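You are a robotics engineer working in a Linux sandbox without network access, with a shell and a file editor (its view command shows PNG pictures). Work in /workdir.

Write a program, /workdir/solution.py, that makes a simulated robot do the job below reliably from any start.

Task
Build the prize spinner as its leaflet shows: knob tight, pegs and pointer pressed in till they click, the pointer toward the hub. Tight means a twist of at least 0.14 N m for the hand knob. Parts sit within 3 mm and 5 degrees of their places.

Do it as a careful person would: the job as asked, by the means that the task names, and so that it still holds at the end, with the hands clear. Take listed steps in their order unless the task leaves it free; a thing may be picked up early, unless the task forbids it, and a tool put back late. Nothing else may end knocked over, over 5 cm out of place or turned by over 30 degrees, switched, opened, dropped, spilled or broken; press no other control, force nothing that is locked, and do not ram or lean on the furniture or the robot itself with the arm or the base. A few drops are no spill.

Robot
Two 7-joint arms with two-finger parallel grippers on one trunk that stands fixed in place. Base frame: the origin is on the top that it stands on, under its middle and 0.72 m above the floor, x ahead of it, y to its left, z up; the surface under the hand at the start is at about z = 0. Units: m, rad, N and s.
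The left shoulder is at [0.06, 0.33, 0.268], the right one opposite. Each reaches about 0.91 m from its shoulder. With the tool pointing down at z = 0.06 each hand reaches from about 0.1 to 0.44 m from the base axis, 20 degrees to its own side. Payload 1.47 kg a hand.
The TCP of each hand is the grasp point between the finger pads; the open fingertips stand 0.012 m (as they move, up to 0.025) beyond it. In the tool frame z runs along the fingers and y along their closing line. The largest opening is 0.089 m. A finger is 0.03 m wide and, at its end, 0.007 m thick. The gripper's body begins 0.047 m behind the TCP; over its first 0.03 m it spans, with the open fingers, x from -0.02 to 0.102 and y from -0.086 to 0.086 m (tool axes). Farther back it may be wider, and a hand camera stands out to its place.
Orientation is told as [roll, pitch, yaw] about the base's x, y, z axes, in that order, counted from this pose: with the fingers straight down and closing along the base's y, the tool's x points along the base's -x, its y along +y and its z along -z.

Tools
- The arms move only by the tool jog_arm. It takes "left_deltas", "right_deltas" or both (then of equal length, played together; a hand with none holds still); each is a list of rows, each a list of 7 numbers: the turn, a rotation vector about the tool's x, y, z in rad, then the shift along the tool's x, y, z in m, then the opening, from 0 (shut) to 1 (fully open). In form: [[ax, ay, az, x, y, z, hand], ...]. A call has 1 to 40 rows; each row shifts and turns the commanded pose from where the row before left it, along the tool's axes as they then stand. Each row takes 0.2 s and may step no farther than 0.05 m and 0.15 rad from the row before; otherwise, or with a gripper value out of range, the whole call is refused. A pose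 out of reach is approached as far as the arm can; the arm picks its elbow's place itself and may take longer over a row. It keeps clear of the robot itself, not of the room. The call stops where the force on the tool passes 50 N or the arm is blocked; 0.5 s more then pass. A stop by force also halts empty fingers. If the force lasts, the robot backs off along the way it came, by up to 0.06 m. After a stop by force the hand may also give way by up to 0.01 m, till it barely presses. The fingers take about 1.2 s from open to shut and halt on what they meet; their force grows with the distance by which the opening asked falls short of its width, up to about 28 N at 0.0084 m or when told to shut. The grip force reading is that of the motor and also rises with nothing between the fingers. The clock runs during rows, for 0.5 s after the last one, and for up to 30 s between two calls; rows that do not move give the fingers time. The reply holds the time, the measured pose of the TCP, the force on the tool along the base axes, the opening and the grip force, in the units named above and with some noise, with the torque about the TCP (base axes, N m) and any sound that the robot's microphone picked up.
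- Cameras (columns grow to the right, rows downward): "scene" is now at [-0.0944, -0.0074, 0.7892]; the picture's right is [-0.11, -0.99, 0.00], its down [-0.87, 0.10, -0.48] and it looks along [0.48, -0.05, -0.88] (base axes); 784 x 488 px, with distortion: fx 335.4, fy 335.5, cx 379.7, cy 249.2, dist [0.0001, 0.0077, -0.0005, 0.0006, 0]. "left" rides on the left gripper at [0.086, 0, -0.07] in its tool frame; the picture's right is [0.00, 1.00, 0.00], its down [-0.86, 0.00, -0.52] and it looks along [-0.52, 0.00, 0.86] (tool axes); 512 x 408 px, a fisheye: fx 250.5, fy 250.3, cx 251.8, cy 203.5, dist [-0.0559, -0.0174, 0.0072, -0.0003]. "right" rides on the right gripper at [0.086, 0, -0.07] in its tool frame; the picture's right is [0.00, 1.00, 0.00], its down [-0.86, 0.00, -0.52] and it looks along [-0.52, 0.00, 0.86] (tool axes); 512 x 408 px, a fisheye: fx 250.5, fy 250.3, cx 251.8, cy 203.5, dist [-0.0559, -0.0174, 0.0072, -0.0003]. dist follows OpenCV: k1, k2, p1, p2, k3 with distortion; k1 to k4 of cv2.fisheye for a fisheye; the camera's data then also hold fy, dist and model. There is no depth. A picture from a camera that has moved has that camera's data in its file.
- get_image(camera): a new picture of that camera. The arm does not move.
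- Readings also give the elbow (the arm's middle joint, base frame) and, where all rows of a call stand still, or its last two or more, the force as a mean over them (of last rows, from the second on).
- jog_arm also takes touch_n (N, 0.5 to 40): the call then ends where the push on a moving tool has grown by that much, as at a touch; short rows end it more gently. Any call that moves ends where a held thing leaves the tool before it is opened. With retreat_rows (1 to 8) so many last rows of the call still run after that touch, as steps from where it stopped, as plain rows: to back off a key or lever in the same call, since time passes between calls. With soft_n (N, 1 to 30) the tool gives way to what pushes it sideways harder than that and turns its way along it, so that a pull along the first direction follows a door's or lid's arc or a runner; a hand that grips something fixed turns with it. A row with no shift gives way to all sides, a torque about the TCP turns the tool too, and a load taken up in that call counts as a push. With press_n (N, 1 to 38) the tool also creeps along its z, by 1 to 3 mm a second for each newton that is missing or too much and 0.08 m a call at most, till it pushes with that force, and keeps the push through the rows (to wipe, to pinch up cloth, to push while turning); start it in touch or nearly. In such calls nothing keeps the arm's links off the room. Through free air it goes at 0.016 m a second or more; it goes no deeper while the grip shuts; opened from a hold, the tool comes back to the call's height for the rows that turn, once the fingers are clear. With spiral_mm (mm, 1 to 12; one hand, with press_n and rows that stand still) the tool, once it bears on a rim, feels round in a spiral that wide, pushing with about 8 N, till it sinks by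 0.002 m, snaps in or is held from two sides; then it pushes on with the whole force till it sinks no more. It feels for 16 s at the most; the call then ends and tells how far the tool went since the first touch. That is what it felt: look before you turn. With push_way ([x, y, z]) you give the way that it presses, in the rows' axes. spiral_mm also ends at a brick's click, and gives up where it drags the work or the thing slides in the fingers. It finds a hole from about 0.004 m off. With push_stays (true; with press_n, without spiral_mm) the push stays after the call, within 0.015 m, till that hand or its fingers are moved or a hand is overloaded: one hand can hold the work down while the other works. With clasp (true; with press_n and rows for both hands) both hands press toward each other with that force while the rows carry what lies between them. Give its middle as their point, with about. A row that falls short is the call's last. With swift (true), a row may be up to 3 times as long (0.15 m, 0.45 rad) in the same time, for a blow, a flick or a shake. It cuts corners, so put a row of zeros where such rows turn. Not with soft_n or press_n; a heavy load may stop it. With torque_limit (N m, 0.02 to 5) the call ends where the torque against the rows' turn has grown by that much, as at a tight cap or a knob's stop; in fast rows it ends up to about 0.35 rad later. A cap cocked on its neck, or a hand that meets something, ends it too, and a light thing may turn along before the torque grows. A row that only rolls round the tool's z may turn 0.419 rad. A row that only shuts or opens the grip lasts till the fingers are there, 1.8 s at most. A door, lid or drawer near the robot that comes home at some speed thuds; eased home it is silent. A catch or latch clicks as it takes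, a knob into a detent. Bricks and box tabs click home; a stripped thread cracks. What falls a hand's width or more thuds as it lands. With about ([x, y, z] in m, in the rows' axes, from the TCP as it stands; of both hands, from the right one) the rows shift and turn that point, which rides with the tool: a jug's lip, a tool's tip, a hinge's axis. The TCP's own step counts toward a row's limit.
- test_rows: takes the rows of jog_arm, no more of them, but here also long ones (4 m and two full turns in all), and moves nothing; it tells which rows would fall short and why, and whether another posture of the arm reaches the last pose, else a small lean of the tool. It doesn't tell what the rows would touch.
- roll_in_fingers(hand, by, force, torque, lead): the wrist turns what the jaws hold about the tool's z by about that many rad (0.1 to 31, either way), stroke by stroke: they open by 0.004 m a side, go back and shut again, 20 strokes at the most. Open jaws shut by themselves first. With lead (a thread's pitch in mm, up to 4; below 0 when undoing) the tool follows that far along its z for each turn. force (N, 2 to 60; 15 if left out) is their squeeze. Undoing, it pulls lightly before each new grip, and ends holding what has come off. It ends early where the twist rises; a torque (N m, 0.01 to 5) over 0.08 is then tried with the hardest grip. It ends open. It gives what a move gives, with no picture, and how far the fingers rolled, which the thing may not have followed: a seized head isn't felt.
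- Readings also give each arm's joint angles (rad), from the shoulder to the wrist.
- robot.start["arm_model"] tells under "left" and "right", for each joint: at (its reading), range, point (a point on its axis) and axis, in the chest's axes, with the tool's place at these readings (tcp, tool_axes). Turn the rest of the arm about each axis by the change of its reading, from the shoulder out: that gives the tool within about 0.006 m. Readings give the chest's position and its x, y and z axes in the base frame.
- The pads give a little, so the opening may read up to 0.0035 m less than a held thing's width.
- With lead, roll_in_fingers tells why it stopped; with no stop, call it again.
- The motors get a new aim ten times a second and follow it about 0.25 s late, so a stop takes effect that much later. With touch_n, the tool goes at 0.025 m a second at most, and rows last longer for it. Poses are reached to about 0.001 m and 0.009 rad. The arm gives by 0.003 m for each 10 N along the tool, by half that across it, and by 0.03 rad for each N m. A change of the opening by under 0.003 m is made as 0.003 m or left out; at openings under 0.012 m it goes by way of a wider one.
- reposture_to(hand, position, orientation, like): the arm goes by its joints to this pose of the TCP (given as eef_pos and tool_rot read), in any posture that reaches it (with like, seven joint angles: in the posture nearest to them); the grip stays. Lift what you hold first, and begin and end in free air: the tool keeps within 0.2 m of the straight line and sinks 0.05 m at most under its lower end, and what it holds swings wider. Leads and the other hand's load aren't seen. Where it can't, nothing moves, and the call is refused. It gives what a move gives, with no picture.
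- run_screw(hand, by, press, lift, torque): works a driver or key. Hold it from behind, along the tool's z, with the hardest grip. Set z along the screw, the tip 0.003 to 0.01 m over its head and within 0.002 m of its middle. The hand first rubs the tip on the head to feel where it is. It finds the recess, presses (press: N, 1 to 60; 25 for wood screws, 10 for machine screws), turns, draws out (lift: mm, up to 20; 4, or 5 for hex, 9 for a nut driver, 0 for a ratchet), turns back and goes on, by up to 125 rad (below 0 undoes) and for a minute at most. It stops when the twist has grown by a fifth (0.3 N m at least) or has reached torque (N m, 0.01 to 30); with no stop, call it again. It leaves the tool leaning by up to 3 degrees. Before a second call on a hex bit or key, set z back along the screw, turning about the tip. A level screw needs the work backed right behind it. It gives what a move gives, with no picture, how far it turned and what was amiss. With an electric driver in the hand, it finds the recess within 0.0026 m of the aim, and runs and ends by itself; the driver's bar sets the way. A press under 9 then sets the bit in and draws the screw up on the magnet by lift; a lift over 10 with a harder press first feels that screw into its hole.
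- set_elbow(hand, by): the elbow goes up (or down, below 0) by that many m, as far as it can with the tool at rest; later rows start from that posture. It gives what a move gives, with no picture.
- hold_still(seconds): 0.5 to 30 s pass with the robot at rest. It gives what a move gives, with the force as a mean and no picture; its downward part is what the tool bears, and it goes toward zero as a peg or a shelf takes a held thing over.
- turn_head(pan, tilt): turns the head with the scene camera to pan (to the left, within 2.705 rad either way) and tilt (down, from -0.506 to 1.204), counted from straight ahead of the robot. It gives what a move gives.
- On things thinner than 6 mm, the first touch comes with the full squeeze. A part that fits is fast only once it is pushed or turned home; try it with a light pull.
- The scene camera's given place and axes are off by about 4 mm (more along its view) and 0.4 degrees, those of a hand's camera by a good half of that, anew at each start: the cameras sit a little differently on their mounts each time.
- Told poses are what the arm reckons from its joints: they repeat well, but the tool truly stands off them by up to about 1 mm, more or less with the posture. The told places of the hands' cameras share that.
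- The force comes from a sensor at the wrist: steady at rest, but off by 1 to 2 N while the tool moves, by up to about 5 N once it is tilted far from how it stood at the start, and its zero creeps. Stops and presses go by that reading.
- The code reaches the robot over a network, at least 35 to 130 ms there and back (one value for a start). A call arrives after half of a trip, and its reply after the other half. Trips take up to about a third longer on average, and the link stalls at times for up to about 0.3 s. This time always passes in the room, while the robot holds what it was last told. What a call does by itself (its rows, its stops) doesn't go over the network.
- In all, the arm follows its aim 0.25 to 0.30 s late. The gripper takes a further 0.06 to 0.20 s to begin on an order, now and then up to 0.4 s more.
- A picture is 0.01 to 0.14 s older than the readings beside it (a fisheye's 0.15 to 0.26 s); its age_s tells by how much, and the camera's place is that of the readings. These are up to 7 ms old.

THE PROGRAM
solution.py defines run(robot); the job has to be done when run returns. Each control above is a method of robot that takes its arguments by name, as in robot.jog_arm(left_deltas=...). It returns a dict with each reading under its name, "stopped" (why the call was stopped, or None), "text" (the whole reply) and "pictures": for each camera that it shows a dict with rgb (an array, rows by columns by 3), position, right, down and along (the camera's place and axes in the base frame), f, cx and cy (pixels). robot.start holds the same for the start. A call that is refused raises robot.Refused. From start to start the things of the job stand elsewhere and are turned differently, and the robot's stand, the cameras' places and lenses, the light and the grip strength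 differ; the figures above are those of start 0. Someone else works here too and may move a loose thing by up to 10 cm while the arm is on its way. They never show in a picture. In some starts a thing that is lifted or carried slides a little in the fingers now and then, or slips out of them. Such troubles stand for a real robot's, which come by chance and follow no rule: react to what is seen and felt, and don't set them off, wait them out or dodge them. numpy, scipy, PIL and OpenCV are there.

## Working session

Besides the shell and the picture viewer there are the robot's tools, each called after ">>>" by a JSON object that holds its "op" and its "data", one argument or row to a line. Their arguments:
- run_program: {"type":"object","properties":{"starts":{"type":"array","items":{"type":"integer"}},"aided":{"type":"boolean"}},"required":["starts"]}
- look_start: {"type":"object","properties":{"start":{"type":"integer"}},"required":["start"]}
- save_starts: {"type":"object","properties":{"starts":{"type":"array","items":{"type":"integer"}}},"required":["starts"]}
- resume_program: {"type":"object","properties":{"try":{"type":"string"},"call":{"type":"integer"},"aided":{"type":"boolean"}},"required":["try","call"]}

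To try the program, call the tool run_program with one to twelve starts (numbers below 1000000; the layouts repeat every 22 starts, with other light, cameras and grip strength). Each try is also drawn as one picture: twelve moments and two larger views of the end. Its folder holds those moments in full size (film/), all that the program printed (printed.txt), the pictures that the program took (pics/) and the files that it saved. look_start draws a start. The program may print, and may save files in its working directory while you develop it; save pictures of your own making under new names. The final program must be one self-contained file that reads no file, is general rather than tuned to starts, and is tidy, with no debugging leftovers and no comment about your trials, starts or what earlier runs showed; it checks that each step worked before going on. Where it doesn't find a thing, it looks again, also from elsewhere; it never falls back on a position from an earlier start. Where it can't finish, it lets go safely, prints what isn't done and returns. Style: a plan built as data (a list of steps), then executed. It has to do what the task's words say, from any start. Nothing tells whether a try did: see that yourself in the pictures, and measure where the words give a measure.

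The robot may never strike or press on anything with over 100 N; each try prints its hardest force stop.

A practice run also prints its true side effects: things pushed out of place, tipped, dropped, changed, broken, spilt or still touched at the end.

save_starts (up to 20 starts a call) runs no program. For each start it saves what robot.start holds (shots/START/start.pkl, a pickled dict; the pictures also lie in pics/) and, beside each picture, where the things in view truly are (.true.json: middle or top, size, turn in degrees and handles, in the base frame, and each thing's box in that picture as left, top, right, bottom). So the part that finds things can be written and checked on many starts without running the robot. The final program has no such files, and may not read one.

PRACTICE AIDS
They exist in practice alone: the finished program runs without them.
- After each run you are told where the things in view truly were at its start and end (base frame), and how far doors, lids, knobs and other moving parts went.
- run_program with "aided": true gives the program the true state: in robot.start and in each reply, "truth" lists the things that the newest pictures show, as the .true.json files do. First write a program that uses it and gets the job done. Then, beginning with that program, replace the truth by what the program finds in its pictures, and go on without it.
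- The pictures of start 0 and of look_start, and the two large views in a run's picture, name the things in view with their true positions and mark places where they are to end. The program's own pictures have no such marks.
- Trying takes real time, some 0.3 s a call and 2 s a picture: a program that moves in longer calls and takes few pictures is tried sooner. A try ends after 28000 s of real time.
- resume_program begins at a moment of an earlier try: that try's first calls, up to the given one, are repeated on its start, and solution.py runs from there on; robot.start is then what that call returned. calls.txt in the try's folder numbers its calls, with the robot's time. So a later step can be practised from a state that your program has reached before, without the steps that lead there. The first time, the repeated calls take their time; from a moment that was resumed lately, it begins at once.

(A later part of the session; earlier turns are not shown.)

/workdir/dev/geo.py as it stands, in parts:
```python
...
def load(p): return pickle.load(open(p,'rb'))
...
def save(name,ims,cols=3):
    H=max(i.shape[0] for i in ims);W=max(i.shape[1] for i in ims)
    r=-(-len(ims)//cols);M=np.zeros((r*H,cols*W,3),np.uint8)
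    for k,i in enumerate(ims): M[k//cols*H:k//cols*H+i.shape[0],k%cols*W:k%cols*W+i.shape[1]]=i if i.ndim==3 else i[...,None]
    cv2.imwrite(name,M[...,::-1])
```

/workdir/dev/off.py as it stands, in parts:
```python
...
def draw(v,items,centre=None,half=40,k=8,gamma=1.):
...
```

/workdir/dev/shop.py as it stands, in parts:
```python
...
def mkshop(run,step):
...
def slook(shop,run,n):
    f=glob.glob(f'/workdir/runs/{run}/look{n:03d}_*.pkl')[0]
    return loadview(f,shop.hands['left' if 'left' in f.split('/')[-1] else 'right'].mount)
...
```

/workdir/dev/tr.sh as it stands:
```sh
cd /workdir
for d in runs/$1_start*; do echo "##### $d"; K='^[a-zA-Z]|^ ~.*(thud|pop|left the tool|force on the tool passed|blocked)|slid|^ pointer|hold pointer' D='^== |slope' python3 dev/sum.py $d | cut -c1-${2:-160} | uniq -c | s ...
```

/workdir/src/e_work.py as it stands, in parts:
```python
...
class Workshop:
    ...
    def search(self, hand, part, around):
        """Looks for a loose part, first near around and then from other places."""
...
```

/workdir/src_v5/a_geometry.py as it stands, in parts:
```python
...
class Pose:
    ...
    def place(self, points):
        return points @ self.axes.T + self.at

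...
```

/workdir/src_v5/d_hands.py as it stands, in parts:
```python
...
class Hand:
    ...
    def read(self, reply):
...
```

>>> {"op": "run_program", "data": {
  "starts": [17,101,20,21,22,23,24,25]
}}

```text
start 17: the program ran to its end; ended at 963 s after 548 calls; force stops 0; side effects: none; picture: runs/050_start17/film.png
truly, at the start (base frame, m): spinner plinth middle [0.313, -0.079, 0.055], turned -91.0 degrees; axle collar middle [0.243, 0.327, 0.019], turned -91.0 degrees; thrust bearing middle [0.242, 0.252, 0.017], turned -91.0 degrees; thick washer middle [0.374, -0.398, 0.022], turned -91.0 degrees; painted wheel middle [0.415, 0.273, 0.026], turned -91.0 degrees; wheel peg middle [0.231, -0.223, 0.029], turned -1.0 degrees; wheel peg middle [0.23, -0.281, 0.029], turned -1.0 degrees; wheel peg middle [0.229, -0.339, 0.029], turned -1.0 degrees; wheel peg middle [0.229, -0.397, 0.029], turned -1.0 degrees; wheel peg middle [0.291, -0.224, 0.029], turned -1.0 degrees; wheel peg middle [0.29, -0.282, 0.029], turned -1.0 degrees; wheel peg middle [0.289, -0.34, 0.029], turned -1.0 degrees; wheel peg middle [0.289, -0.398, 0.029], turned -1.0 degrees; hand knob middle [0.375, -0.32, 0.023], turned -1.0 degrees; wheel pointer middle [0.374, -0.24, 0.046], turned -91.0 degrees; spinner board middle [0.353, -0.03, 0.013], turned -91.0 degrees
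truly, at the end (base frame, m): spinner plinth middle [0.313, -0.079, 0.055], turned -91.0 degrees; thick washer middle [0.288, -0.079, 0.088], turned -145.0 degrees; painted wheel middle [0.288, -0.079, 0.072], turned -92.0 degrees; wheel peg middle [0.26, -0.003, 0.075], turned -143.0 degrees; wheel peg middle [0.255, -0.152, 0.075], turned 18.0 degrees; wheel peg middle [0.213, -0.107, 0.075], turned -12.0 degrees; wheel peg middle [0.362, -0.112, 0.076], turned 142.0 degrees; wheel peg middle [0.363, -0.051, 0.076], turned 142.0 degrees; wheel peg middle [0.215, -0.046, 0.076], turned -70.0 degrees; wheel peg middle [0.316, -0.154, 0.075], turned 73.0 degrees; wheel peg middle [0.322, -0.005, 0.075], turned -130.0 degrees; hand knob middle [0.288, -0.079, 0.102], turned 83.0 degrees; wheel pointer middle [0.394, -0.08, 0.056], turned -91.0 degrees; spinner board middle [0.353, -0.03, 0.013], turned -91.0 degrees; leaflet middle [0.632, -0.27, 0.133], turned -90.0 degrees; leaflet middle [0.632, 0.17, 0.133], turned -90.0 degrees

start 101: the program ran to its end; ended at 1041 s after 634 calls; force stops 0; side effects: none; picture: runs/050_start101/film.png
truly, at the start (base frame, m): spinner plinth middle [0.318, -0.079, 0.055], turned -91.0 degrees; axle collar middle [0.249, 0.327, 0.019], turned -91.0 degrees; thrust bearing middle [0.248, 0.252, 0.017], turned -91.0 degrees; thick washer middle [0.379, -0.398, 0.022], turned -91.0 degrees; painted wheel middle [0.421, 0.273, 0.026], turned -91.0 degrees; wheel peg middle [0.236, -0.223, 0.029], turned -1.0 degrees; wheel peg middle [0.236, -0.281, 0.029], turned -1.0 degrees; wheel peg middle [0.235, -0.339, 0.029], turned -1.0 degrees; wheel peg middle [0.234, -0.397, 0.029], turned -1.0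 degrees; wheel peg middle [0.296, -0.223, 0.029], turned -1.0 degrees; wheel peg middle [0.296, -0.281, 0.029], turned -1.0 degrees; wheel peg middle [0.295, -0.339, 0.029], turned -1.0 degrees; wheel peg middle [0.294, -0.397, 0.029], turned -1.0 degrees; hand knob middle [0.38, -0.32, 0.023], turned -1.0 degrees; wheel pointer middle [0.38, -0.24, 0.046], turned -91.0 degrees; spinner board middle [0.359, -0.029, 0.013], turned -91.0 degrees
truly, at the end (base frame, m): spinner plinth middle [0.318, -0.079, 0.055], turned -91.0 degrees; thick washer middle [0.294, -0.079, 0.088], turned -151.0 degrees; painted wheel middle [0.294, -0.078, 0.072], turned -91.0 degrees; wheel peg middle [0.264, -0.004, 0.075], turned -139.0 degrees; wheel peg middle [0.219, -0.108, 0.075], turned -23.0 degrees; wheel peg middle [0.262, -0.152, 0.076], turned 23.0 degrees; wheel peg middle [0.368, -0.11, 0.076], turned 143.0 degrees; wheel peg middle [0.325, -0.004, 0.075], turned -172.0 degrees; wheel peg middle [0.324, -0.153, 0.076], turned 67.0 degrees; wheel peg middle [0.368, -0.048, 0.076], turned 163.0 degrees; wheel peg middle [0.22, -0.047, 0.075], turned -38.0 degrees; hand knob middle [0.293, -0.079, 0.102], turned 95.0 degrees; wheel pointer middle [0.4, -0.08, 0.056], turned -89.0 degrees; spinner board middle [0.359, -0.029, 0.013], turned -91.0 degrees; leaflet middle [0.632, -0.27, 0.133], turned -90.0 degrees; leaflet middle [0.632, 0.17, 0.133], turned -90.0 degrees

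start 20: the program ran to its end; ended at 1006 s after 560 calls; force stops 0; side effects: none; picture: runs/050_start20/film.png
truly, at the start (base frame, m): spinner plinth middle [0.311, -0.09, 0.055], turned -90.0 degrees; axle collar middle [0.236, 0.316, 0.019], turned -90.0 degrees; thrust bearing middle [0.236, 0.241, 0.017], turned -90.0 degrees; thick washer middle [0.376, -0.408, 0.022], turned -90.0 degrees; painted wheel middle [0.409, 0.263, 0.026], turned -90.0 degrees; wheel peg middle [0.231, -0.234, 0.029], turned 0.0 degrees; wheel peg middle [0.231, -0.292, 0.029], turned 0.0 degrees; wheel peg middle [0.231, -0.35, 0.029], turned 0.0 degrees; wheel peg middle [0.231, -0.408, 0.029], turned 0.0 degrees; wheel peg middle [0.291, -0.235, 0.029], turned 0.0 degrees; wheel peg middle [0.291, -0.293, 0.029], turned 0.0 degrees; wheel peg middle [0.291, -0.351, 0.029], turned 0.0 degrees; wheel peg middle [0.291, -0.409, 0.029], turned 0.0 degrees; hand knob middle [0.376, -0.33, 0.023], turned 0.0 degrees; wheel pointer middle [0.375, -0.25, 0.046], turned -90.0 degrees; spinner board middle [0.351, -0.04, 0.013], turned -90.0 degrees
truly, at the end (base frame, m): spinner plinth middle [0.311, -0.089, 0.055], turned -90.0 degrees; thick washer middle [0.286, -0.089, 0.088], turned -144.0 degrees; painted wheel middle [0.286, -0.089, 0.072], turned -90.0 degrees; wheel peg middle [0.256, -0.014, 0.075], turned -139.0 degrees; wheel peg middle [0.212, -0.119, 0.075], turned -23.0 degrees; wheel peg middle [0.212, -0.058, 0.075], turned -41.0 degrees; wheel peg middle [0.361, -0.12, 0.076], turned 145.0 degrees; wheel peg middle [0.36, -0.058, 0.075], turned 154.0 degrees; wheel peg middle [0.317, -0.163, 0.075], turned 68.0 degrees; wheel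 peg middle [0.255, -0.163, 0.075], turned 48.0 degrees; wheel peg middle [0.317, -0.014, 0.076], turned -127.0 degrees; hand knob middle [0.286, -0.089, 0.102], turned 98.0 degrees; wheel pointer middle [0.392, -0.089, 0.056], turned -90.0 degrees; spinner board middle [0.351, -0.04, 0.013], turned -90.0 degrees; leaflet middle [0.632, -0.27, 0.133], turned -90.0 degrees; leaflet middle [0.632, 0.17, 0.133], turned -90.0 degrees

start 21: the program ran to its end; ended at 1219 s after 663 calls; force stops 0; side effects: none; picture: runs/050_start21/film.png
truly, at the start (base frame, m): spinner plinth middle [0.294, -0.077, 0.055], turned -91.0 degrees; axle collar middle [0.227, 0.33, 0.019], turned -91.0 degrees; thrust bearing middle [0.226, 0.255, 0.017], turned -91.0 degrees; thick washer middle [0.353, -0.396, 0.022], turned -91.0 degrees; painted wheel middle [0.399, 0.274, 0.026], turned -91.0 degrees; wheel peg middle [0.212, -0.22, 0.029], turned -1.0 degrees; wheel peg middle [0.21, -0.278, 0.029], turned -1.0 degrees; wheel peg middle [0.209, -0.336, 0.029], turned -1.0 degrees; wheel peg middle [0.208, -0.394, 0.029], turned -1.0 degrees; wheel peg middle [0.272, -0.221, 0.029], turned -1.0 degrees; wheel peg middle [0.27, -0.279, 0.029], turned -1.0 degrees; wheel peg middle [0.269, -0.337, 0.029], turned -1.0 degrees; wheel peg middle [0.268, -0.395, 0.029], turned -1.0 degrees; hand knob middle [0.355, -0.318, 0.023], turned -1.0 degrees; wheel pointer middle [0.355, -0.238, 0.046], turned -91.0 degrees; leaflet middle [0.632, 0.17, 0.133], turned -90.0 degrees
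truly, at the end (base frame, m): spinner plinth middle [0.295, -0.076, 0.055], turned -91.0 degrees; thick washer middle [0.27, -0.076, 0.088], turned -145.0 degrees; painted wheel middle [0.27, -0.075, 0.072], turned -92.0 degrees; wheel peg middle [0.303, -0.002, 0.075], turned 173.0 degrees; wheel peg middle [0.195, -0.104, 0.076], turned -28.0 degrees; wheel peg middle [0.242, 0.0, 0.075], turned -91.0 degrees; wheel peg middle [0.343, -0.109, 0.075], turned 145.0 degrees; wheel peg middle [0.345, -0.047, 0.075], turned 129.0 degrees; wheel peg middle [0.237, -0.149, 0.076], turned 19.0 degrees; wheel peg middle [0.298, -0.151, 0.075], turned 72.0 degrees; wheel peg middle [0.197, -0.042, 0.075], turned -41.0 degrees; hand knob middle [0.27, -0.076, 0.102], turned 97.0 degrees; wheel pointer middle [0.376, -0.078, 0.056], turned -92.0 degrees; spinner board middle [0.335, -0.028, 0.013], turned -91.0 degrees; leaflet middle [0.631, -0.281, 0.133], turned -92.0 degrees; leaflet middle [0.632, 0.17, 0.133], turned -90.0 degrees

start 22: the program ran to its end; ended at 1012 s after 585 calls; force stops 0; side effects: none; picture: runs/050_start22/film.png
truly, at the start (base frame, m): spinner plinth middle [0.304, -0.084, 0.055], turned -91.0 degrees; axle collar middle [0.233, 0.322, 0.019], turned -91.0 degrees; thrust bearing middle [0.232, 0.247, 0.017], turned -91.0 degrees; thick washer middle [0.366, -0.402, 0.022], turned -91.0 degrees; painted wheel middle [0.405, 0.268, 0.026], turned -91.0 degrees; wheel peg middle [0.222, -0.228, 0.029], turned -1.0 degrees; wheel peg middle [0.222, -0.286, 0.029], turned -1.0 degrees; wheel peg middle [0.221, -0.344, 0.029], turned -1.0 degrees; wheel peg middle [0.221, -0.402, 0.029], turned -1.0 degrees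; wheel peg middle [0.282, -0.228, 0.029], turned -1.0 degrees; wheel peg middle [0.282, -0.286, 0.029], turned -1.0 degrees; wheel peg middle [0.281, -0.344, 0.029], turned -1.0 degrees; wheel peg middle [0.281, -0.402, 0.029], turned -1.0 degrees; hand knob middle [0.367, -0.324, 0.023], turned -1.0 degrees; wheel pointer middle [0.366, -0.244, 0.046], turned -91.0 degrees; spinner board middle [0.344, -0.034, 0.013], turned -91.0 degrees
truly, at the end (base frame, m): spinner plinth middle [0.304, -0.084, 0.055], turned -91.0 degrees; painted wheel middle [0.279, -0.083, 0.072], turned -90.0 degrees; wheel peg middle [0.249, -0.009, 0.076], turned -139.0 degrees; wheel peg middle [0.205, -0.114, 0.075], turned -25.0 degrees; wheel peg middle [0.205, -0.052, 0.076], turned -65.0 degrees; wheel peg middle [0.354, -0.114, 0.076], turned 145.0 degrees; wheel peg middle [0.354, -0.052, 0.076], turned 164.0 degrees; wheel peg middle [0.248, -0.157, 0.076], turned 24.0 degrees; wheel peg middle [0.31, -0.158, 0.075], turned 52.0 degrees; wheel peg middle [0.31, -0.009, 0.076], turned -127.0 degrees; hand knob middle [0.279, -0.083, 0.102], turned 96.0 degrees; wheel pointer middle [0.386, -0.085, 0.056], turned -94.0 degrees; spinner board middle [0.344, -0.034, 0.013], turned -91.0 degrees; leaflet middle [0.626, -0.291, 0.133], turned -92.0 degrees; leaflet middle [0.632, 0.17, 0.133], turned -90.0 degrees

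start 23: the program ran to its end; ended at 969 s after 577 calls; force stops 1, the hardest at 50 N; side effects: none; picture: runs/050_start23/film.png
truly, at the start (base frame, m): spinner plinth middle [0.296, -0.073, 0.055], turned -91.0 degrees; axle collar middle [0.229, 0.334, 0.019], turned -91.0 degrees; thrust bearing middle [0.227, 0.259, 0.017], turned -91.0 degrees; thick washer middle [0.354, -0.392, 0.022], turned -91.0 degrees; painted wheel middle [0.401, 0.278, 0.026], turned -91.0 degrees; wheel peg middle [0.213, -0.216, 0.029], turned -1.0 degrees; wheel peg middle [0.211, -0.274, 0.029], turned -1.0 degrees; wheel peg middle [0.21, -0.332, 0.029], turned -1.0 degrees; wheel peg middle [0.209, -0.39, 0.029], turned -1.0 degrees; wheel peg middle [0.273, -0.217, 0.029], turned -1.0 degrees; wheel peg middle [0.271, -0.275, 0.029], turned -1.0 degrees; wheel peg middle [0.27, -0.333, 0.029], turned -1.0 degrees; wheel peg middle [0.269, -0.391, 0.029], turned -1.0 degrees; hand knob middle [0.356, -0.314, 0.023], turned -1.0 degrees; wheel pointer middle [0.356, -0.234, 0.046], turned -91.0 degrees; spinner board middle [0.337, -0.024, 0.013], turned -91.0 degrees
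truly, at the end (base frame, m): spinner plinth middle [0.295, -0.073, 0.055], turned -92.0 degrees; thick washer middle [0.27, -0.072, 0.088], turned -136.0 degrees; painted wheel middle [0.27, -0.072, 0.072], turned -91.0 degrees; wheel peg middle [0.345, -0.043, 0.075], turned 128.0 degrees; wheel peg middle [0.238, -0.145, 0.075], turned 17.0 degrees; wheel peg middle [0.241, 0.003, 0.075], turned -109.0 degrees; wheel peg middle [0.344, -0.104, 0.075], turned 142.0 degrees; wheel peg middle [0.303, 0.002, 0.075], turned 174.0 degrees; wheel peg middle [0.197, -0.039, 0.075], turned -70.0 degrees; wheel peg middle [0.299, -0.147, 0.076], turned 62.0 degrees; wheel peg middle [0.195, -0.101, 0.076], turned 3.0 degrees; hand knob middle [0.27, -0.072, 0.102], turned 86.0 degrees; wheel pointer middle [0.376, -0.076, 0.056], turned -90.0 degrees; spinner board middle [0.337, -0.024, 0.013], turned -91.0 degrees; leaflet middle [0.626, -0.294, 0.133], turned -90.0 degrees; leaflet middle [0.632, 0.17, 0.133], turned -90.0 degrees

start 24: the program ran to its end; ended at 1059 s after 625 calls; force stops 0; side effects: none; picture: runs/050_start24/film.png
truly, at the start (base frame, m): spinner plinth middle [0.323, -0.092, 0.055], turned -90.0 degrees; axle collar middle [0.249, 0.313, 0.019], turned -90.0 degrees; thrust bearing middle [0.249, 0.238, 0.017], turned -90.0 degrees; thick washer middle [0.388, -0.41, 0.022], turned -90.0 degrees; painted wheel middle [0.422, 0.261, 0.026], turned -90.0 degrees; wheel peg middle [0.243, -0.237, 0.029], turned 0.0 degrees; wheel peg middle [0.243, -0.295, 0.029], turned 0.0 degrees; wheel peg middle [0.243, -0.353, 0.029], turned 0.0 degrees; wheel peg middle [0.243, -0.411, 0.029], turned 0.0 degrees;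 wheel peg middle [0.303, -0.237, 0.029], turned 0.0 degrees; wheel peg middle [0.303, -0.295, 0.029], turned 0.0 degrees; wheel peg middle [0.303, -0.353, 0.029], turned 0.0 degrees; wheel peg middle [0.303, -0.411, 0.029], turned 0.0 degrees; hand knob middle [0.388, -0.332, 0.023], turned 0.0 degrees; wheel pointer middle [0.387, -0.252, 0.046], turned -90.0 degrees; leaflet middle [0.632, 0.17, 0.133], turned -90.0 degrees
truly, at the end (base frame, m): spinner plinth middle [0.323, -0.093, 0.055], turned -90.0 degrees; thick washer middle [0.298, -0.093, 0.088], turned -147.0 degrees; painted wheel middle [0.298, -0.093, 0.072], turned -90.0 degrees; wheel peg middle [0.267, -0.018, 0.076], turned -137.0 degrees; wheel peg middle [0.224, -0.062, 0.076], turned -66.0 degrees; wheel peg middle [0.224, -0.124, 0.076], turned 6.0 degrees; wheel peg middle [0.373, -0.123, 0.076], turned 144.0 degrees; wheel peg middle [0.373, -0.062, 0.076], turned 155.0 degrees; wheel peg middle [0.329, -0.167, 0.076], turned 68.0 degrees; wheel peg middle [0.268, -0.167, 0.076], turned 51.0 degrees; wheel peg middle [0.329, -0.018, 0.075], turned -127.0 degrees; hand knob middle [0.298, -0.093, 0.102], turned 97.0 degrees; wheel pointer middle [0.405, -0.094, 0.056], turned -91.0 degrees; spinner board middle [0.364, -0.042, 0.013], turned -90.0 degrees; leaflet middle [0.632, -0.27, 0.133], turned -90.0 degrees; leaflet middle [0.632, 0.17, 0.133], turned -90.0 degrees

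start 25: the program ran to its end; ended at 1036 s after 577 calls; force stops 0; side effects: none; picture: runs/050_start25/film.png
truly, at the start (base frame, m): spinner plinth middle [0.299, -0.072, 0.055], turned -91.0 degrees; axle collar middle [0.229, 0.334, 0.019], turned -91.0 degrees; thrust bearing middle [0.228, 0.259, 0.017], turned -91.0 degrees; thick washer middle [0.359, -0.391, 0.022], turned -91.0 degrees; painted wheel middle [0.402, 0.28, 0.026], turned -91.0 degrees; wheel peg middle [0.217, -0.216, 0.029], turned -1.0 degrees; wheel peg middle [0.216, -0.274, 0.029], turned -1.0 degrees; wheel peg middle [0.215, -0.332, 0.029], turned -1.0 degrees; wheel peg middle [0.214, -0.39, 0.029], turned -1.0 degrees; wheel peg middle [0.277, -0.217, 0.029], turned -1.0 degrees; wheel peg middle [0.276, -0.275, 0.029], turned -1.0 degrees; wheel peg middle [0.275, -0.333, 0.029], turned -1.0 degrees; wheel peg middle [0.274, -0.391, 0.029], turned -1.0 degrees; hand knob middle [0.36, -0.313, 0.023], turned -1.0 degrees; wheel pointer middle [0.36, -0.233, 0.046], turned -91.0 degrees; spinner board middle [0.339, -0.023, 0.013], turned -91.0 degrees
truly, at the end (base frame, m): spinner plinth middle [0.298, -0.072, 0.055], turned -91.0 degrees; thick washer middle [0.274, -0.072, 0.088], turned -141.0 degrees; painted wheel middle [0.274, -0.072, 0.072], turned -90.0 degrees; wheel peg middle [0.243, 0.003, 0.075], turned -140.0 degrees; wheel peg middle [0.243, -0.146, 0.075], turned 16.0 degrees; wheel peg middle [0.199, -0.04, 0.075], turned -71.0 degrees; wheel peg middle [0.348, -0.103, 0.076], turned 142.0 degrees; wheel peg middle [0.348, -0.041, 0.075], turned 138.0 degrees; wheel peg middle [0.199, -0.102, 0.076], turned -24.0 degrees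; wheel peg middle [0.304, -0.146, 0.076], turned 73.0 degrees; wheel peg middle [0.305, 0.003, 0.075], turned -128.0 degrees; hand knob middle [0.273, -0.072, 0.102], turned 97.0 degrees; wheel pointer middle [0.38, -0.073, 0.056], turned -92.0 degrees; spinner board middle [0.339, -0.023, 0.013], turned -91.0 degrees; leaflet middle [0.632, 0.22, 0.133], turned -90.0 degrees; leaflet middle [0.632, -0.22, 0.133], turned -90.0 degrees
```

```bash
sh /workdir/dev/tr.sh 047
```

```text
##### runs/047_start*Traceback (most recent call last):
  File "/workdir/dev/sum.py", line 23, in <module>
    out=fold(sys.argv[1]); a=sys.argv[2:]
  File "/workdir/dev/sum.py", line 6, in fold
    for l in open(run+'/printed.txt'):
             ~~~~^^^^^^^^^^^^^^^^^^^^
FileNotFoundError: [Errno 2] No such file or directory: 'runs/047_start*/printed.txt'
```

```bash
cd /workdir; sh dev/tr.sh 050; grep -n "force" runs/050_start23/printed.txt | grep -v "changed by" | cut -c1-300 | head; for s in 12 14 16 18 21 22 23; do python3 - <<E
import json
print($s,[(t['centre'],t['yaw']) for c in ('left','right','scene') for t in json.load(open('shots/$s/pics/000_%s.true.json'%c))['things'] if t['name']=='leaflet' and t['centre'][1]<0][:1])
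E
done
```

```text
##### runs/050_start101
 hold pointer [0.91 0.06 -0.00] [-0.03 -0.03 -0.68] sup 0.59 108 tw 0.89
 pointer [-0.42 0.81 0.] 0.93 102
The spinner is built.
##### runs/050_start17
 hold pointer [0.56 0.29 0.00] [0. 0. 2.72] sup 0.77 117 tw 0.56
 pointer [-0.36 0.46 0.] 0.92 92
The spinner is built.
##### runs/050_start20
 hold pointer [-2.01 0.81 0.00] [-0. 0. 1.37] sup 0.65 105 tw -2.01
 pointer [-0.47 0.74 0.] 0.94 92
The spinner is built.
##### runs/050_start21
 ~ 376 jog_arm ['heard: thud', 'stopped in row 8 (right hand): the held thing left the tool; the commanded pose is now the measured one']
press in peg 5: the peg slipped out of the fingers
look for a toppled peg: the toppled peg is nowhere to be seen
 ~ 523 jog_arm ['heard: thud', 'stopped in row 6 (right hand): the held thing left the tool; the commanded pose is now the measured one']
press in peg 8: the peg slipped out of the fingers
look for a toppled peg: the toppled peg is nowhere to be seen
 hold pointer [0.55 0.32 0.00] [0.01 -0.00 2.69] sup 0.76 117 tw 0.54
 pointer [0.22 -0.06 0.] 0.90 92
The spinner is built.
##### runs/050_start22
 ~ 52 jog_arm ['heard: thud', 'stopped in row 3 (left hand): the held thing left the tool; the commanded pose is now the measured one']
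put the bearing on the axle: the bearing slipped out of the fingers
 hold pointer [0.20 0.84 0.00] [0.02 0.04 5.73] sup 0.76 114 tw 0.25
 pointer [-0.53 1.48 0.] 0.92 93
The spinner is built.
##### runs/050_start23
      2 screw the knob tight: the knob has not caught the thread
 ~ 171 jog_arm ['stops so far: 1, the hardest at 50 N', 'stopped in row 7 (right hand): the force on the tool passed its limit at 50 N (the readings are from af
screw the knob tight: the knob has not caught the thread
   > <slid? 2.27 0.63>
 hold pointer [0.68 0.29 -0.00] [-0.02 0.01 0.10] sup 0.69 109 tw 0.71
 pointer [0.67 0.81 0.] 0.93 93
The spinner is built.
##### runs/050_start24
   > <slid? 2.36 0.68>
 hold pointer [0.50 0.34 -0.00] [0. 0. 2.10] sup 0.79 111 tw 0.50
 pointer [-0.61 0.22 0.] 0.91 92
The spinner is built.
##### runs/050_start25
 hold pointer [1.06 0.50 -0.00] [0. -0. 3.11] sup 0.71 111 tw 1.07
 pointer [-0.41 0.16 0.] 0.89 92
The spinner is built.
136:   ~ 171 jog_arm ['stops so far: 1, the hardest at 50 N', 'stopped in row 7 (right hand): the force on the tool passed its limit at 50 N (the readings are from after the stop); the commanded pose is now the measured one']
12 []
14 []
16 []
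18 []
21 []
22 []
23 []
```

```bash
cd /workdir; sed -n 72,165p runs/050_start23/printed.txt | grep -v survey | cut -c1-200; grep -h "knob touch\|knob start\|rolled" runs/050*/printed.txt runs/046*/printed.txt | cut -c1-130
```

```text
   centred by -0.0865810353206653
   hold washer [ 0.5125  0.     -0.0004] [0.    0.689 0.   ] sup 0.82 50 tw 0.46
   resync right [-0.7513  0.4737 -1.6   ] [ 0.001  -0.0025 -0.0009]
   hold washer [ 0.1386  0.     -0.0018] [ 0.      0.6932 -0.    ] sup 0.80 50 tw 0.09
   follow [270.3063 -71.4223  60.3393] yaw -1.07 tilt 0.10 sup 0.94 198
     tap 0 [-0.5 -0.2 -1. ] -0.1
     tap 0 [-0.4 -0.4 -2.6] 0.0
     tap 0 [-0.3  0.3 -3.2] -0.2
  lowered to [-0.2847  0.244  51.6464] [ 0.2 -0.6 -0.4]
   follow [270.3121 -71.4394  60.325 ] yaw -1.07 tilt 0.05 sup 0.96 221
  seated washer [-0.3493 -0.2075  1.1408] 0.7012335658073425
== screw the knob tight (call 125, look 33, t 167)
    found knob [(356.4, -314.0, 12.0, 0.8)]
    found knob [(356.1, -313.8, 12.0, 0.85)]
    found knob [(356.1, -313.7, 12.0, 0.85)]
   grasp: 36 free 0
    found knob [(357.2, -313.1, 12.0, 0.78)]
   foot [ 356.0599 -314.1159   13.9831]
    found knob [(357.2, -313.1, 12.0, 0.78)]
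   grasp: 36 free 0
  gripped 0.032 [0.5671 0.4972 0.4   ]
   centred by -0.22992654221287712
   hold knob [ 1.4817  0.     -0.0005] [-0.      1.7645 -0.    ] sup 0.73 42 tw 0.85
   hold knob [ 1.2583  0.0001 -0.0392] [-0.      1.0047 -0.    ] sup 0.73 42 tw 0.90
   follow [270.427  -71.3463  60.3387] yaw -1.06 tilt 0.04 sup 0.95 187
  knob touch [ 0.0035 -0.0379 63.6718] [-0.4 -0.9  0.5]
  knob start [ 0.2506  0.5767 63.6608] [ 0.8 -0.6  2.8] [0.11 0.   0.01]
     tug 0.2 1.5
     tug -0.5 -0.7
     tug 1.8 -1.1
screw the knob tight: the knob has not caught the thread
   resync right [-1.     -0.7    -2.2916] [-0.0029  0.0021 -0.0009]
   follow [270.6324 -71.5672  60.2844] yaw -1.09 tilt 0.07 sup 0.95 232
   plinth yaw -1.28
   hold knob [ 0.2703  0.     -0.0132] [-0.      1.4736  0.    ] sup 0.74 42 tw -0.26
   follow [270.3768 -71.3235  60.4441] yaw -1.09 tilt 0.08 sup 0.93 189
  knob touch [-0.3725 -0.3793 63.4308] [ 0.1 -1.2  0. ]
  knob start [-0.6749  0.1162 63.1275] [-1.9 -1.7  4.9] [0.1  0.1  0.01]
     tug 0.1 1.9
     tug 0.7 0.6
     tug 2.7 1.3
screw the knob tight: the knob has not caught the thread
   follow [270.6781 -70.9452  60.2689] yaw -1.11 tilt 0.06 sup 0.97 232
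   plinth yaw -1.30
   resync right [-0.8617  0.1214 -2.143 ] [-0.0021 -0.0013 -0.0039]
   hold knob [-0.5768 -0.0001  0.043 ] [-0.      0.8727 -0.    ] sup 0.64 42 tw -0.89
   follow [270.341  -70.3971  60.4318] yaw -1.08 tilt 0.08 sup 0.94 190
  knob touch [ 0.5929  0.2489 63.5309] [ 0.1 -0.9 -0.2]
   ~ 171 jog_arm ['stops so far: 1, the hardest at 50 N', 'stopped in row 7 (right hand): the force on the tool passed its limit at 50 N (the readings are from after the stop); the commanded pose is n
  knob start [-0.3284 -0.0086 62.231 ] [ 2.3 -1.8 -1.9] [ 0.13  0.24 -0.01]
   ~ 172 jog_arm ['stops so far: 1, the hardest at 50 N']
   ~ 173 jog_arm ['stops so far: 1, the hardest at 50 N']
     tug 1.7 -0.1
   ~ 174 jog_arm ['stops so far: 1, the hardest at 50 N']
     tug 3.7 -0.3
   ~ 175 jog_arm ['stops so far: 1, the hardest at 50 N']
     tug 4.2 -0.2
screw the knob tight: the knob has not caught the thread
   ~ 176 jog_arm ['stops so far: 1, the hardest at 50 N']
   ~ 177 jog_arm ['stops so far: 1, the hardest at 50 N']
   ~ 178 jog_arm ['stops so far: 1, the hardest at 50 N']
   ~ 179 jog_arm ['stops so far: 1, the hardest at 50 N']
   put back [0.4625 0.9544 0.8328] stopped in row 6 (right hand): the force on the tool changed by as much as was asked; the commanded pose now lies on the row's line, as far along as the tool got
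   ~ 180 jog_arm ['stops so far: 1, the hardest at 50 N']
   ~ 181 jog_arm ['stops so far: 1, the hardest at 50 N']
   ~ 182 jog_arm ['stops so far: 1, the hardest at 50 N']
   ~ 183 jog_arm ['stops so far: 1, the hardest at 50 N']
   follow [269.7649 -71.2732  60.3429] yaw -1.30 tilt 0.08 sup 0.96 232
   plinth yaw -1.20
   ~ 185 jog_arm ['stops so far: 1, the hardest at 50 N']
  knob touch [-0.1601 -0.4772 61.2154] [-0.3 -0.1  0.4]
  knob start [-0.345  -0.4124 61.0166] [-0.7 -1.   3.7] [-0.03  0.03  0.03]
   ~ 171 roll_in_fingers ['fingers rolled: 16.93', 'strokes: 6']
  rolled [ 0.3538 -0.2924 89.109 ] None [0.2 0.  0.1] 5.843496714727737
   ~ 175 roll_in_fingers ['fingers rolled: 16.93', 'strokes: 6']
  rolled [ 0.2538 -0.1924 86.409 ] None [0.5 0.  0. ] 5.855047106490679
   ~ 179 roll_in_fingers ['fingers rolled: 2.705', 'strokes: 3', 'stopped: the twist at the wrist rose to the torque asked for']
  rolled [-0.3462 -0.2924 86.109 ] the twist at the wrist rose to the torque asked for [0.2 0.  0.1] 1.8568465443604678
  knob touch [-0.1665 -0.5713 61.3987] [ 0.3 -0.8 -3.1]
  knob start [-0.2335 -0.3108 61.2961] [-2.1 -2.1  5.3] [-0.06  0.04  0.02]
   ~ 154 roll_in_fingers ['fingers rolled: 16.93', 'strokes: 6']
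  rolled [ 0.2873 -0.0939 92.1961] None [ 0.  -0.1 -0.1] 5.860724374679213
   ~ 158 roll_in_fingers ['fingers rolled: 16.93', 'strokes: 6']
  rolled [ 0.3873 -0.1939 89.2961] None [-0.2  0.   0.1] 5.844146973128206
   ~ 162 roll_in_fingers ['fingers rolled: 3.299', 'strokes: 3', 'stopped: the twist at the wrist rose to the torque asked for']
  rolled [-0.1127  0.3061 89.5961] the twist at the wrist rose to the torque asked for [-0.2 -0.1  0. ] 1.55384983836511
  knob touch [ 0.6541 -0.0166 61.276 ] [-0.2 -0.3  0.4]
  knob start [ 0.2038  0.0562 61.0753] [-0.8 -1.2  3.2] [0.03 0.01 0.03]
   ~ 157 roll_in_fingers ['fingers rolled: 16.93', 'strokes: 6']
  rolled [ 0.6212  0.1339 88.2109] None [ 0.1 -0.2  0. ] 5.857424524941437
   ~ 161 roll_in_fingers ['fingers rolled: 16.93', 'strokes: 6']
  rolled [ 0.6212  0.3339 87.3109] None [-0.2  0.1  0.1] 5.854041105900862
   ~ 165 roll_in_fingers ['fingers rolled: 2.723', 'strokes: 3', 'stopped: the twist at the wrist rose to the torque asked for']
  rolled [ 0.6212  0.5339 86.6109] the twist at the wrist rose to the torque asked for [-0.4  0.3  0. ] 1.8584247446462245
  knob touch [-0.0547  0.5335 61.3574] [ 0.2 -0.5 -1.6]
  knob start [-0.0655  0.4529 61.1574] [-3.2  0.   1.9] [0.01 0.19 0.01]
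   ~ 169 roll_in_fingers ['fingers rolled: 16.93', 'strokes: 6']
  rolled [ 0.1433  0.2748 89.4995] None [ 0.4 -0.2 -0.1] 5.852360566906118
   ~ 173 roll_in_fingers ['fingers rolled: 16.93', 'strokes: 6']
  rolled [ 0.0433 -0.1252 86.7995] None [0.7 0.  0.1] 5.859870366555357
   ~ 177 roll_in_fingers ['fingers rolled: 2.705', 'strokes: 3', 'stopped: the twist at the wrist rose to the torque asked for']
  rolled [ 0.5433  0.2748 86.1995] the twist at the wrist rose to the torque asked for [ 0.5 -0.5  0.2] 1.834099457451153
  knob touch [ 0.0259  0.1011 61.0001] [ 0.9  1.1 -2.5]
  knob start [ 0.0814  0.1647 60.9032] [-1.1 -1.3  3.3] [0.01 0.01 0.03]
   ~ 179 roll_in_fingers ['fingers rolled: 16.93', 'strokes: 6']
  rolled [ 0.1487 -0.1832 89.8569] None [-0.1  0.3  0. ] 5.851944852446188
   ~ 183 roll_in_fingers ['fingers rolled: 16.93', 'strokes: 6']
  rolled [ 0.6487  0.0168 87.0569] None [0.4 0.  0.2] 5.8516794031281005
   ~ 187 roll_in_fingers ['fingers rolled: 2.723', 'strokes: 3', 'stopped: the twist at the wrist rose to the torque asked for']
  rolled [ 0.1487  0.0168 86.6569] the twist at the wrist rose to the torque asked for [ 0.3  0.5 -0.1] 1.8873674394854254
  knob touch [ 0.0035 -0.0379 63.6718] [-0.4 -0.9  0.5]
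  knob start [ 0.2506  0.5767 63.6608] [ 0.8 -0.6  2.8] [0.11 0.   0.01]
  knob touch [-0.3725 -0.3793 63.4308] [ 0.1 -1.2  0. ]
  knob start [-0.6749  0.1162 63.1275] [-1.9 -1.7  4.9] [0.1  0.1  0.01]
  knob touch [ 0.5929  0.2489 63.5309] [ 0.1 -0.9 -0.2]
  knob start [-0.3284 -0.0086 62.231 ] [ 2.3 -1.8 -1.9] [ 0.13  0.24 -0.01]
  knob touch [ 0.0331 -0.0758 61.4496] [-0.1 -0.3 -0.3]
  knob start [ 0.2013  0.0767 61.2501] [-1.1 -2.   4.7] [0.06 0.03 0.02]
   ~ 210 roll_in_fingers ['stops so far: 1, the hardest at 50 N', 'fingers rolled: 16.93', 'strokes: 6']
  rolled [ 0.2511 -0.5326 91.7567] None [ 0.1 -0.9 -0.3] 5.8570361923990975
   ~ 214 roll_in_fingers ['stops so far: 1, the hardest at 50 N', 'fingers rolled: 16.93', 'strokes: 6']
  rolled [ 0.1511 -0.1326 87.7567] None [ 0.4 -0.6 -0.2] 5.84700482246042
   ~ 218 roll_in_fingers ['stops so far: 1, the hardest at 50 N', 'fingers rolled: 2.845', 'strokes: 3', 'stopped: the twist at th
  rolled [ 0.2511 -1.0326 86.7567] the twist at the wrist rose to the torque asked for [ 0.5 -0.7 -0.4] 1.7737826225693758
  knob touch [-0.2878 -0.5075 61.3523] [0.4 0.  0.6]
  knob start [-0.7138 -0.461  61.2505] [-1.2 -0.8  2.7] [0.02 0.05 0.03]
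   ~ 162 roll_in_fingers ['fingers rolled: 16.93', 'strokes: 6']
  rolled [ 0.0968  0.5296 89.5773] None [ 0.2 -0.6 -0.3] 5.84867624809873
   ~ 166 roll_in_fingers ['fingers rolled: 16.93', 'strokes: 6']
  rolled [ 0.1968  0.1296 87.3773] None [ 0.2 -0.2 -0.3] 5.85477164666994
   ~ 170 roll_in_fingers ['fingers rolled: 2.81', 'strokes: 3', 'stopped: the twist at the wrist rose to the torque asked for']
  rolled [-0.1032 -0.8704 86.0773] the twist at the wrist rose to the torque asked for [ 0.  -0.2  0. ] 1.8879983547635506
  knob touch [-0.4702 -0.4438 61.251 ] [0.3 0.4 0.5]
  knob start [-0.4119 -0.621  61.651 ] [ 0.1 -0.9  3.1] [-0.05  0.04  0.03]
   ~ 152 roll_in_fingers ['fingers rolled: 16.93', 'strokes: 6']
  rolled [-1.661  -0.5101 93.3061] None [0.1 0.2 0.1] 5.854741634391891
   ~ 156 roll_in_fingers ['fingers rolled: 16.93', 'strokes: 6']
  rolled [-1.161  -0.6101 93.3061] None [-0.1  0.1  0.2] 5.8510968720983705
   ~ 160 roll_in_fingers ['fingers rolled: 2.705', 'strokes: 3', 'stopped: the twist at the wrist rose to the torque asked for']
  rolled [-1.061  -0.4101 92.8061] the twist at the wrist rose to the torque asked for [-0.1  0.   0.5] 1.8577224728313688
  knob touch [ 0.1404 -0.0833 60.9969] [-0.6  0.2  0.5]
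  knob start [-0.1578  0.0142 60.798 ] [-5.9 -1.4  4.6] [-0.03 -0.27  0.04]
   ~ 158 roll_in_fingers ['fingers rolled: 16.93', 'strokes: 6']
  rolled [-0.3199  0.1724 90.1883] None [-0.5  0.  -0.2] 5.84621696131145
   ~ 162 roll_in_fingers ['fingers rolled: 16.93', 'strokes: 6']
  rolled [-0.3199 -0.1276 87.5883] None [-0.7  0.4  0.4] 5.86572308686575
   ~ 166 roll_in_fingers ['fingers rolled: 2.688', 'strokes: 3', 'stopped: the twist at the wrist rose to the torque asked for']
  rolled [-0.2199 -0.7276 86.7883] the twist at the wrist rose to the torque asked for [-0.8  0.5  0.3] 1.7999350563953223
  knob touch [-0.5441 -0.4423 60.9102] [ 0.8  0.1 -2.3]
  knob start [-0.5699 -0.3579 60.6089] [-0.7 -1.2  3.1] [0.05 0.04 0.04]
   ~ 151 roll_in_fingers ['fingers rolled: 16.93', 'strokes: 6']
  rolled [-0.2656 -0.31   87.8267] None [ 0.2 -0.4  0.1] 5.86268234322587
   ~ 155 roll_in_fingers ['fingers rolled: 16.93', 'strokes: 6']
  rolled [-1.0656 -0.41   86.5267] None [ 0.1 -0.3  0.1] 5.858202717924726
   ~ 159 roll_in_fingers ['fingers rolled: 2.74', 'strokes: 3', 'stopped: the twist at the wrist rose to the torque asked for']
  rolled [-0.8656 -1.11   86.1267] the twist at the wrist rose to the torque asked for [ 0.3 -0.1  0.1] 1.8087991189388943
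  knob touch [-0.1552 -0.0632 61.1881] [0.1 0.  0.4]
  knob start [-0.324   0.0994 61.0888] [-2.5 -1.4  5.6] [-0.06  0.01  0.03]
   ~ 162 roll_in_fingers ['fingers rolled: 16.93', 'strokes: 6']
  rolled [-0.6926  0.0377 92.2502] None [-0.2  0.2 -0.3] 5.852767247527149
   ~ 166 roll_in_fingers ['fingers rolled: 16.93', 'strokes: 6']
  rolled [-0.6926  0.3377 89.1502] None [-0.1  0.1  0. ] 5.862129244483418
   ~ 170 roll_in_fingers ['fingers rolled: 2.723', 'strokes: 3', 'stopped: the twist at the wrist rose to the torque asked for']
  rolled [ 0.0074  0.2377 89.3502] the twist at the wrist rose to the torque asked for [-0.2  0.2 -0.1] 1.8116903859577909
  knob touch [ 0.1999  0.054  61.8788] [ 0.3 -0.4  0.6]
  knob start [ 0.2932  0.2348 61.7798] [ 2.  -2.1  5. ] [-0.02  0.12  0.03]
   ~ 154 roll_in_fingers ['fingers rolled: 16.93', 'strokes: 6']
  rolled [-0.7476 -0.4599 90.6016] None [ 0.2 -0.1  0. ] 5.8627387418122385
   ~ 158 roll_in_fingers ['fingers rolled: 16.93', 'strokes: 6']
  rolled [-1.0476 -0.7599 87.2016] None [0.2 0.1 0.1] 5.85263752867279
   ~ 162 roll_in_fingers ['fingers rolled: 2.74', 'strokes: 3', 'stopped: the twist at the wrist rose to the torque asked for']
  rolled [-1.0476 -0.7599 87.6016] the twist at the wrist rose to the torque asked for [ 0.5 -0.1  0. ] 1.9114737216077868
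  knob touch [-0.178  -0.7453 61.5038] [0.1 0.1 0. ]
  knob start [-0.3757 -0.8314 61.4033] [-1.8 -3.5  4.2] [ 0.01 -0.02  0.02]
   ~ 156 roll_in_fingers ['fingers rolled: 16.93', 'strokes: 6']
  rolled [-1.8389 -0.5289 92.0112] None [-0.1  0.2 -0.4] 5.843928288384493
   ~ 160 roll_in_fingers ['fingers rolled: 16.93', 'strokes: 6']
  rolled [-0.4389 -0.7289 90.0112] None [ 0.2 -0.2 -0.1] 5.853523324216031
   ~ 164 roll_in_fingers ['fingers rolled: 2.74', 'strokes: 3', 'stopped: the twist at the wrist rose to the torque asked for']
  rolled [-0.1389 -0.6289 89.8112] the twist at the wrist rose to the torque asked for [ 0.1 -0.1 -0.3] 1.9008370999160857
  knob touch [ 0.345  -0.1437 61.1266] [0.1 0.3 0.4]
  knob start [ 0.0927 -0.2652 60.9264] [-1.8 -1.9  7.3] [-0.03  0.12  0.02]
   ~ 175 roll_in_fingers ['fingers rolled: 16.93', 'strokes: 6']
  rolled [ 0.9246  0.4814 90.1878] None [-0.1 -0.1  0. ] 5.857173121338699
   ~ 179 roll_in_fingers ['fingers rolled: 16.93', 'strokes: 6']
  rolled [ 0.1246 -0.3186 87.3878] None [-0.2 -0.2 -0.2] 5.860903419879154
   ~ 183 roll_in_fingers ['fingers rolled: 2.688', 'strokes: 3', 'stopped: the twist at the wrist rose to the torque asked for']
  rolled [-0.0754 -0.3186 86.4878] the twist at the wrist rose to the torque asked for [ 0.1 -0.1 -0.2] 1.8352476610061568
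```

View /workdir/runs/050_start23/film.png

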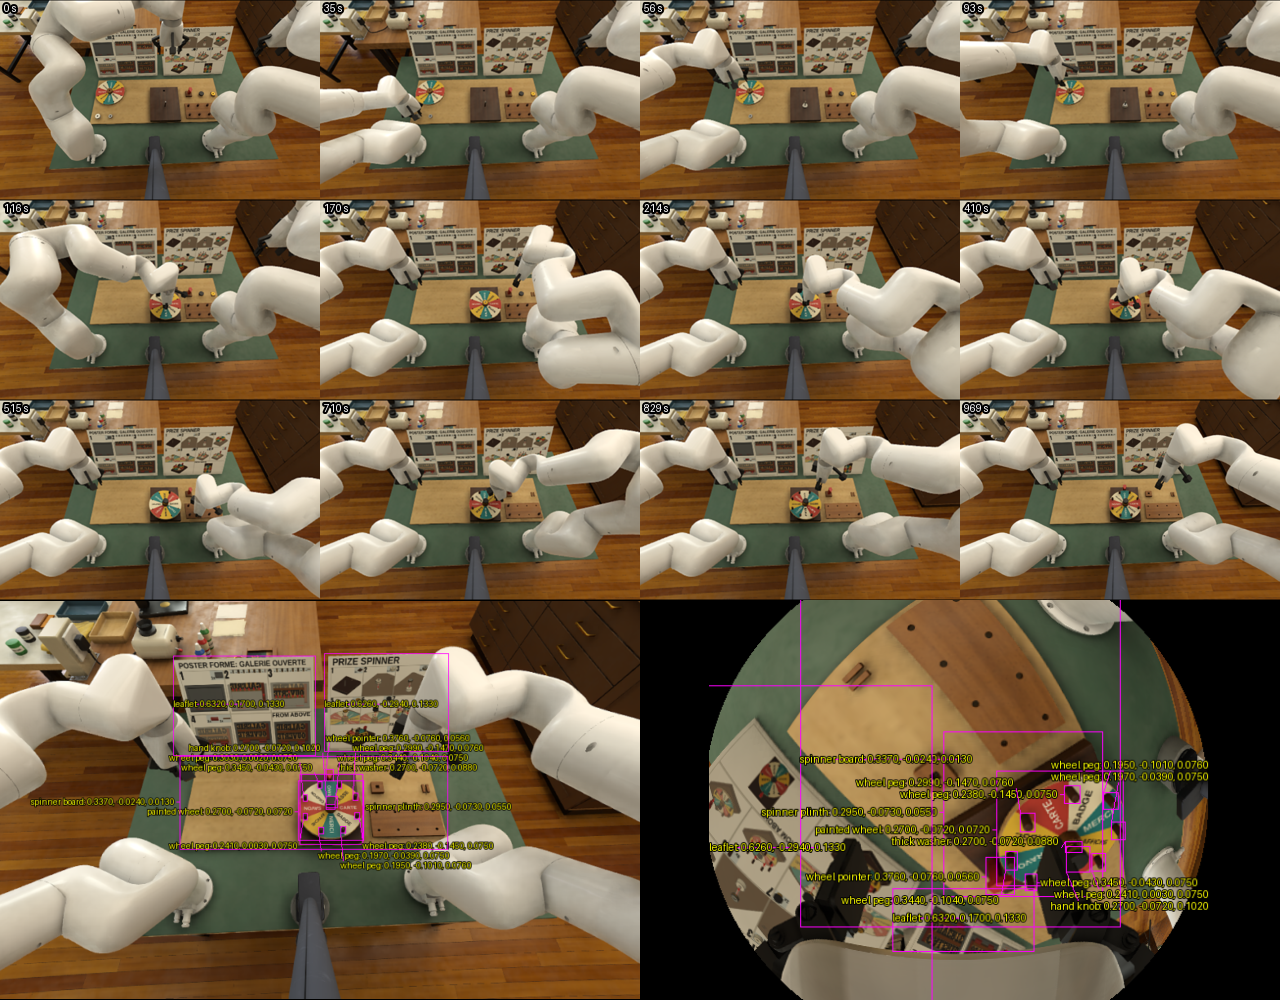

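```bash
cd /workdir && for d in runs/050* runs/046*; do echo $d $(sed -n '/== screw the knob/,/== press in peg 1/p' $d/printed.txt | grep "hold knob\|gripped" | head -3 | sed 's/hold knob//; s/sup.*//' | tr -s ' ' | tr '\n' ' '); done; cat > /tmp/t4.py <<'E'
exec(open('/workdir/dev/shop.py').read())
ims=[]
for run in ('050_start23','050_start20','050_start21','050_start17'):
    shop=mkshop(run,7); txt=open(f'runs/{run}/printed.txt').read()
    n0=int(re.search(r'== screw the knob tight \(call \d+, look (\d+)',txt).group(1))
    for n in range(n0+2,n0+5):
        v=slook(shop,run,n)
        c=v.tool.place(np.array([0,0,.025 if n>n0+2 else .05]))
        ims.append(draw(v,[],c,half=55,k=4,gamma=.6))
save('v/c3.png',ims[:9],3)
E
python3 /tmp/t4.py
```

```text
runs/050_start101 gripped 0.0319 [-0.3445 0.1039 0. ] [ 0.9573 -0. 0.0002] [ 0. 1.3727 -0. ] [-0.0426 -0. 0.001 ] [-0. -0.7036 0. ]
runs/050_start17 gripped 0.0319 [ 0.0268 -0.3959 0.7 ] [ 1.2506 0. -0.0025] [-0. 0.7283 -0. ] [-0.0088 -0. 0.0001] [-0. -0.4109 0. ]
runs/050_start20 gripped 0.032 [ 0.5364 0.0763 -0.4 ] [ 0.7349 -0. 0.0005] [-0. 1.8109 -0. ] [ 0.0003 0. -0. ] [ 0. -0.185 -0. ]
runs/050_start21 gripped 0.0321 [-0.4934 -0.4524 0.5 ] [0.6608 0. 0.0003] [ 0. 1.2622 -0. ] [ 0.0469 -0. -0.001 ] [-0. -0.6735 -0. ]
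runs/050_start22 gripped 0.0319 [ 0.2398 -0.233 0.2 ] [0.7189 0. 0.0026] [0. 2.1085 0. ] [ 0.0581 -0. -0.0019] [-0. -1.3508 -0. ]
runs/050_start23 gripped 0.032 [0.5671 0.4972 0.4 ] [ 1.4817 0. -0.0005] [-0. 1.7645 -0. ] [ 1.2583 0.0001 -0.0392] [-0. 1.0047 -0. ]
runs/050_start24 gripped 0.032 [0.1359 0.1139 0.1 ] [ 1.292 0. -0.0006] [-0. 2.3543 0. ] [ 0.2673 0. -0.0111] [ 0. -0.9562 -0. ]
runs/050_start25 gripped 0.0316 [ 0.459 -0.1649 0.1 ] [ 1.5815 -0. -0.0022] [-0. 1.9511 0. ] [ 0.0887 -0. -0.0031] [ 0. -0.9466 -0. ]
runs/046_start12 gripped 0.0319 [-0.2596 0.0847 0.3 ] [0.2864 0. 0.0006] [0. 0.9323 0. ] [ 0.0994 -0. -0.0014] [-0. -0.0612 -0. ]
runs/046_start13 gripped 0.0319 [ 0.1261 0.6449 -0.2 ] [ 0.636 -0. 0.0006] [0. 1.6762 0. ] [ 0.1543 0. -0.0044] [-0. -0.3309 0. ]
runs/046_start14 gripped 0.0316 [ 0.4978 -0.0602 1. ] [ 0.3429 -0. -0. ] [0. 1.3248 0. ] [ 0.0907 -0. -0.0021] [-0. -0.6315 -0. ]
runs/046_start15 gripped 0.032 [0.2357 0.3081 0.2 ] [ 1.3963 0. -0.0068] [-0. 1.8731 -0. ] [ 0.0606 0. -0.0023] [ 0. -0.7908 0. ]
runs/046_start16 gripped 0.0319 [-0.4827 -0.1029 0.1 ] [ 0.4572 -0. -0.0004] [-0. 1.7111 -0. ] [ 0.1973 -0. -0.0061] [ 0. -0.46 -0. ]
runs/046_start17
runs/046_start18 gripped 0.032 [0.6041 0.1008 0.3 ] [ 0.8292 0. -0.003 ] [ 0. 1.2715 -0. ] [ 0.196 0. -0.0051] [-0. -0.24 -0. ]
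runs/046_start19
```

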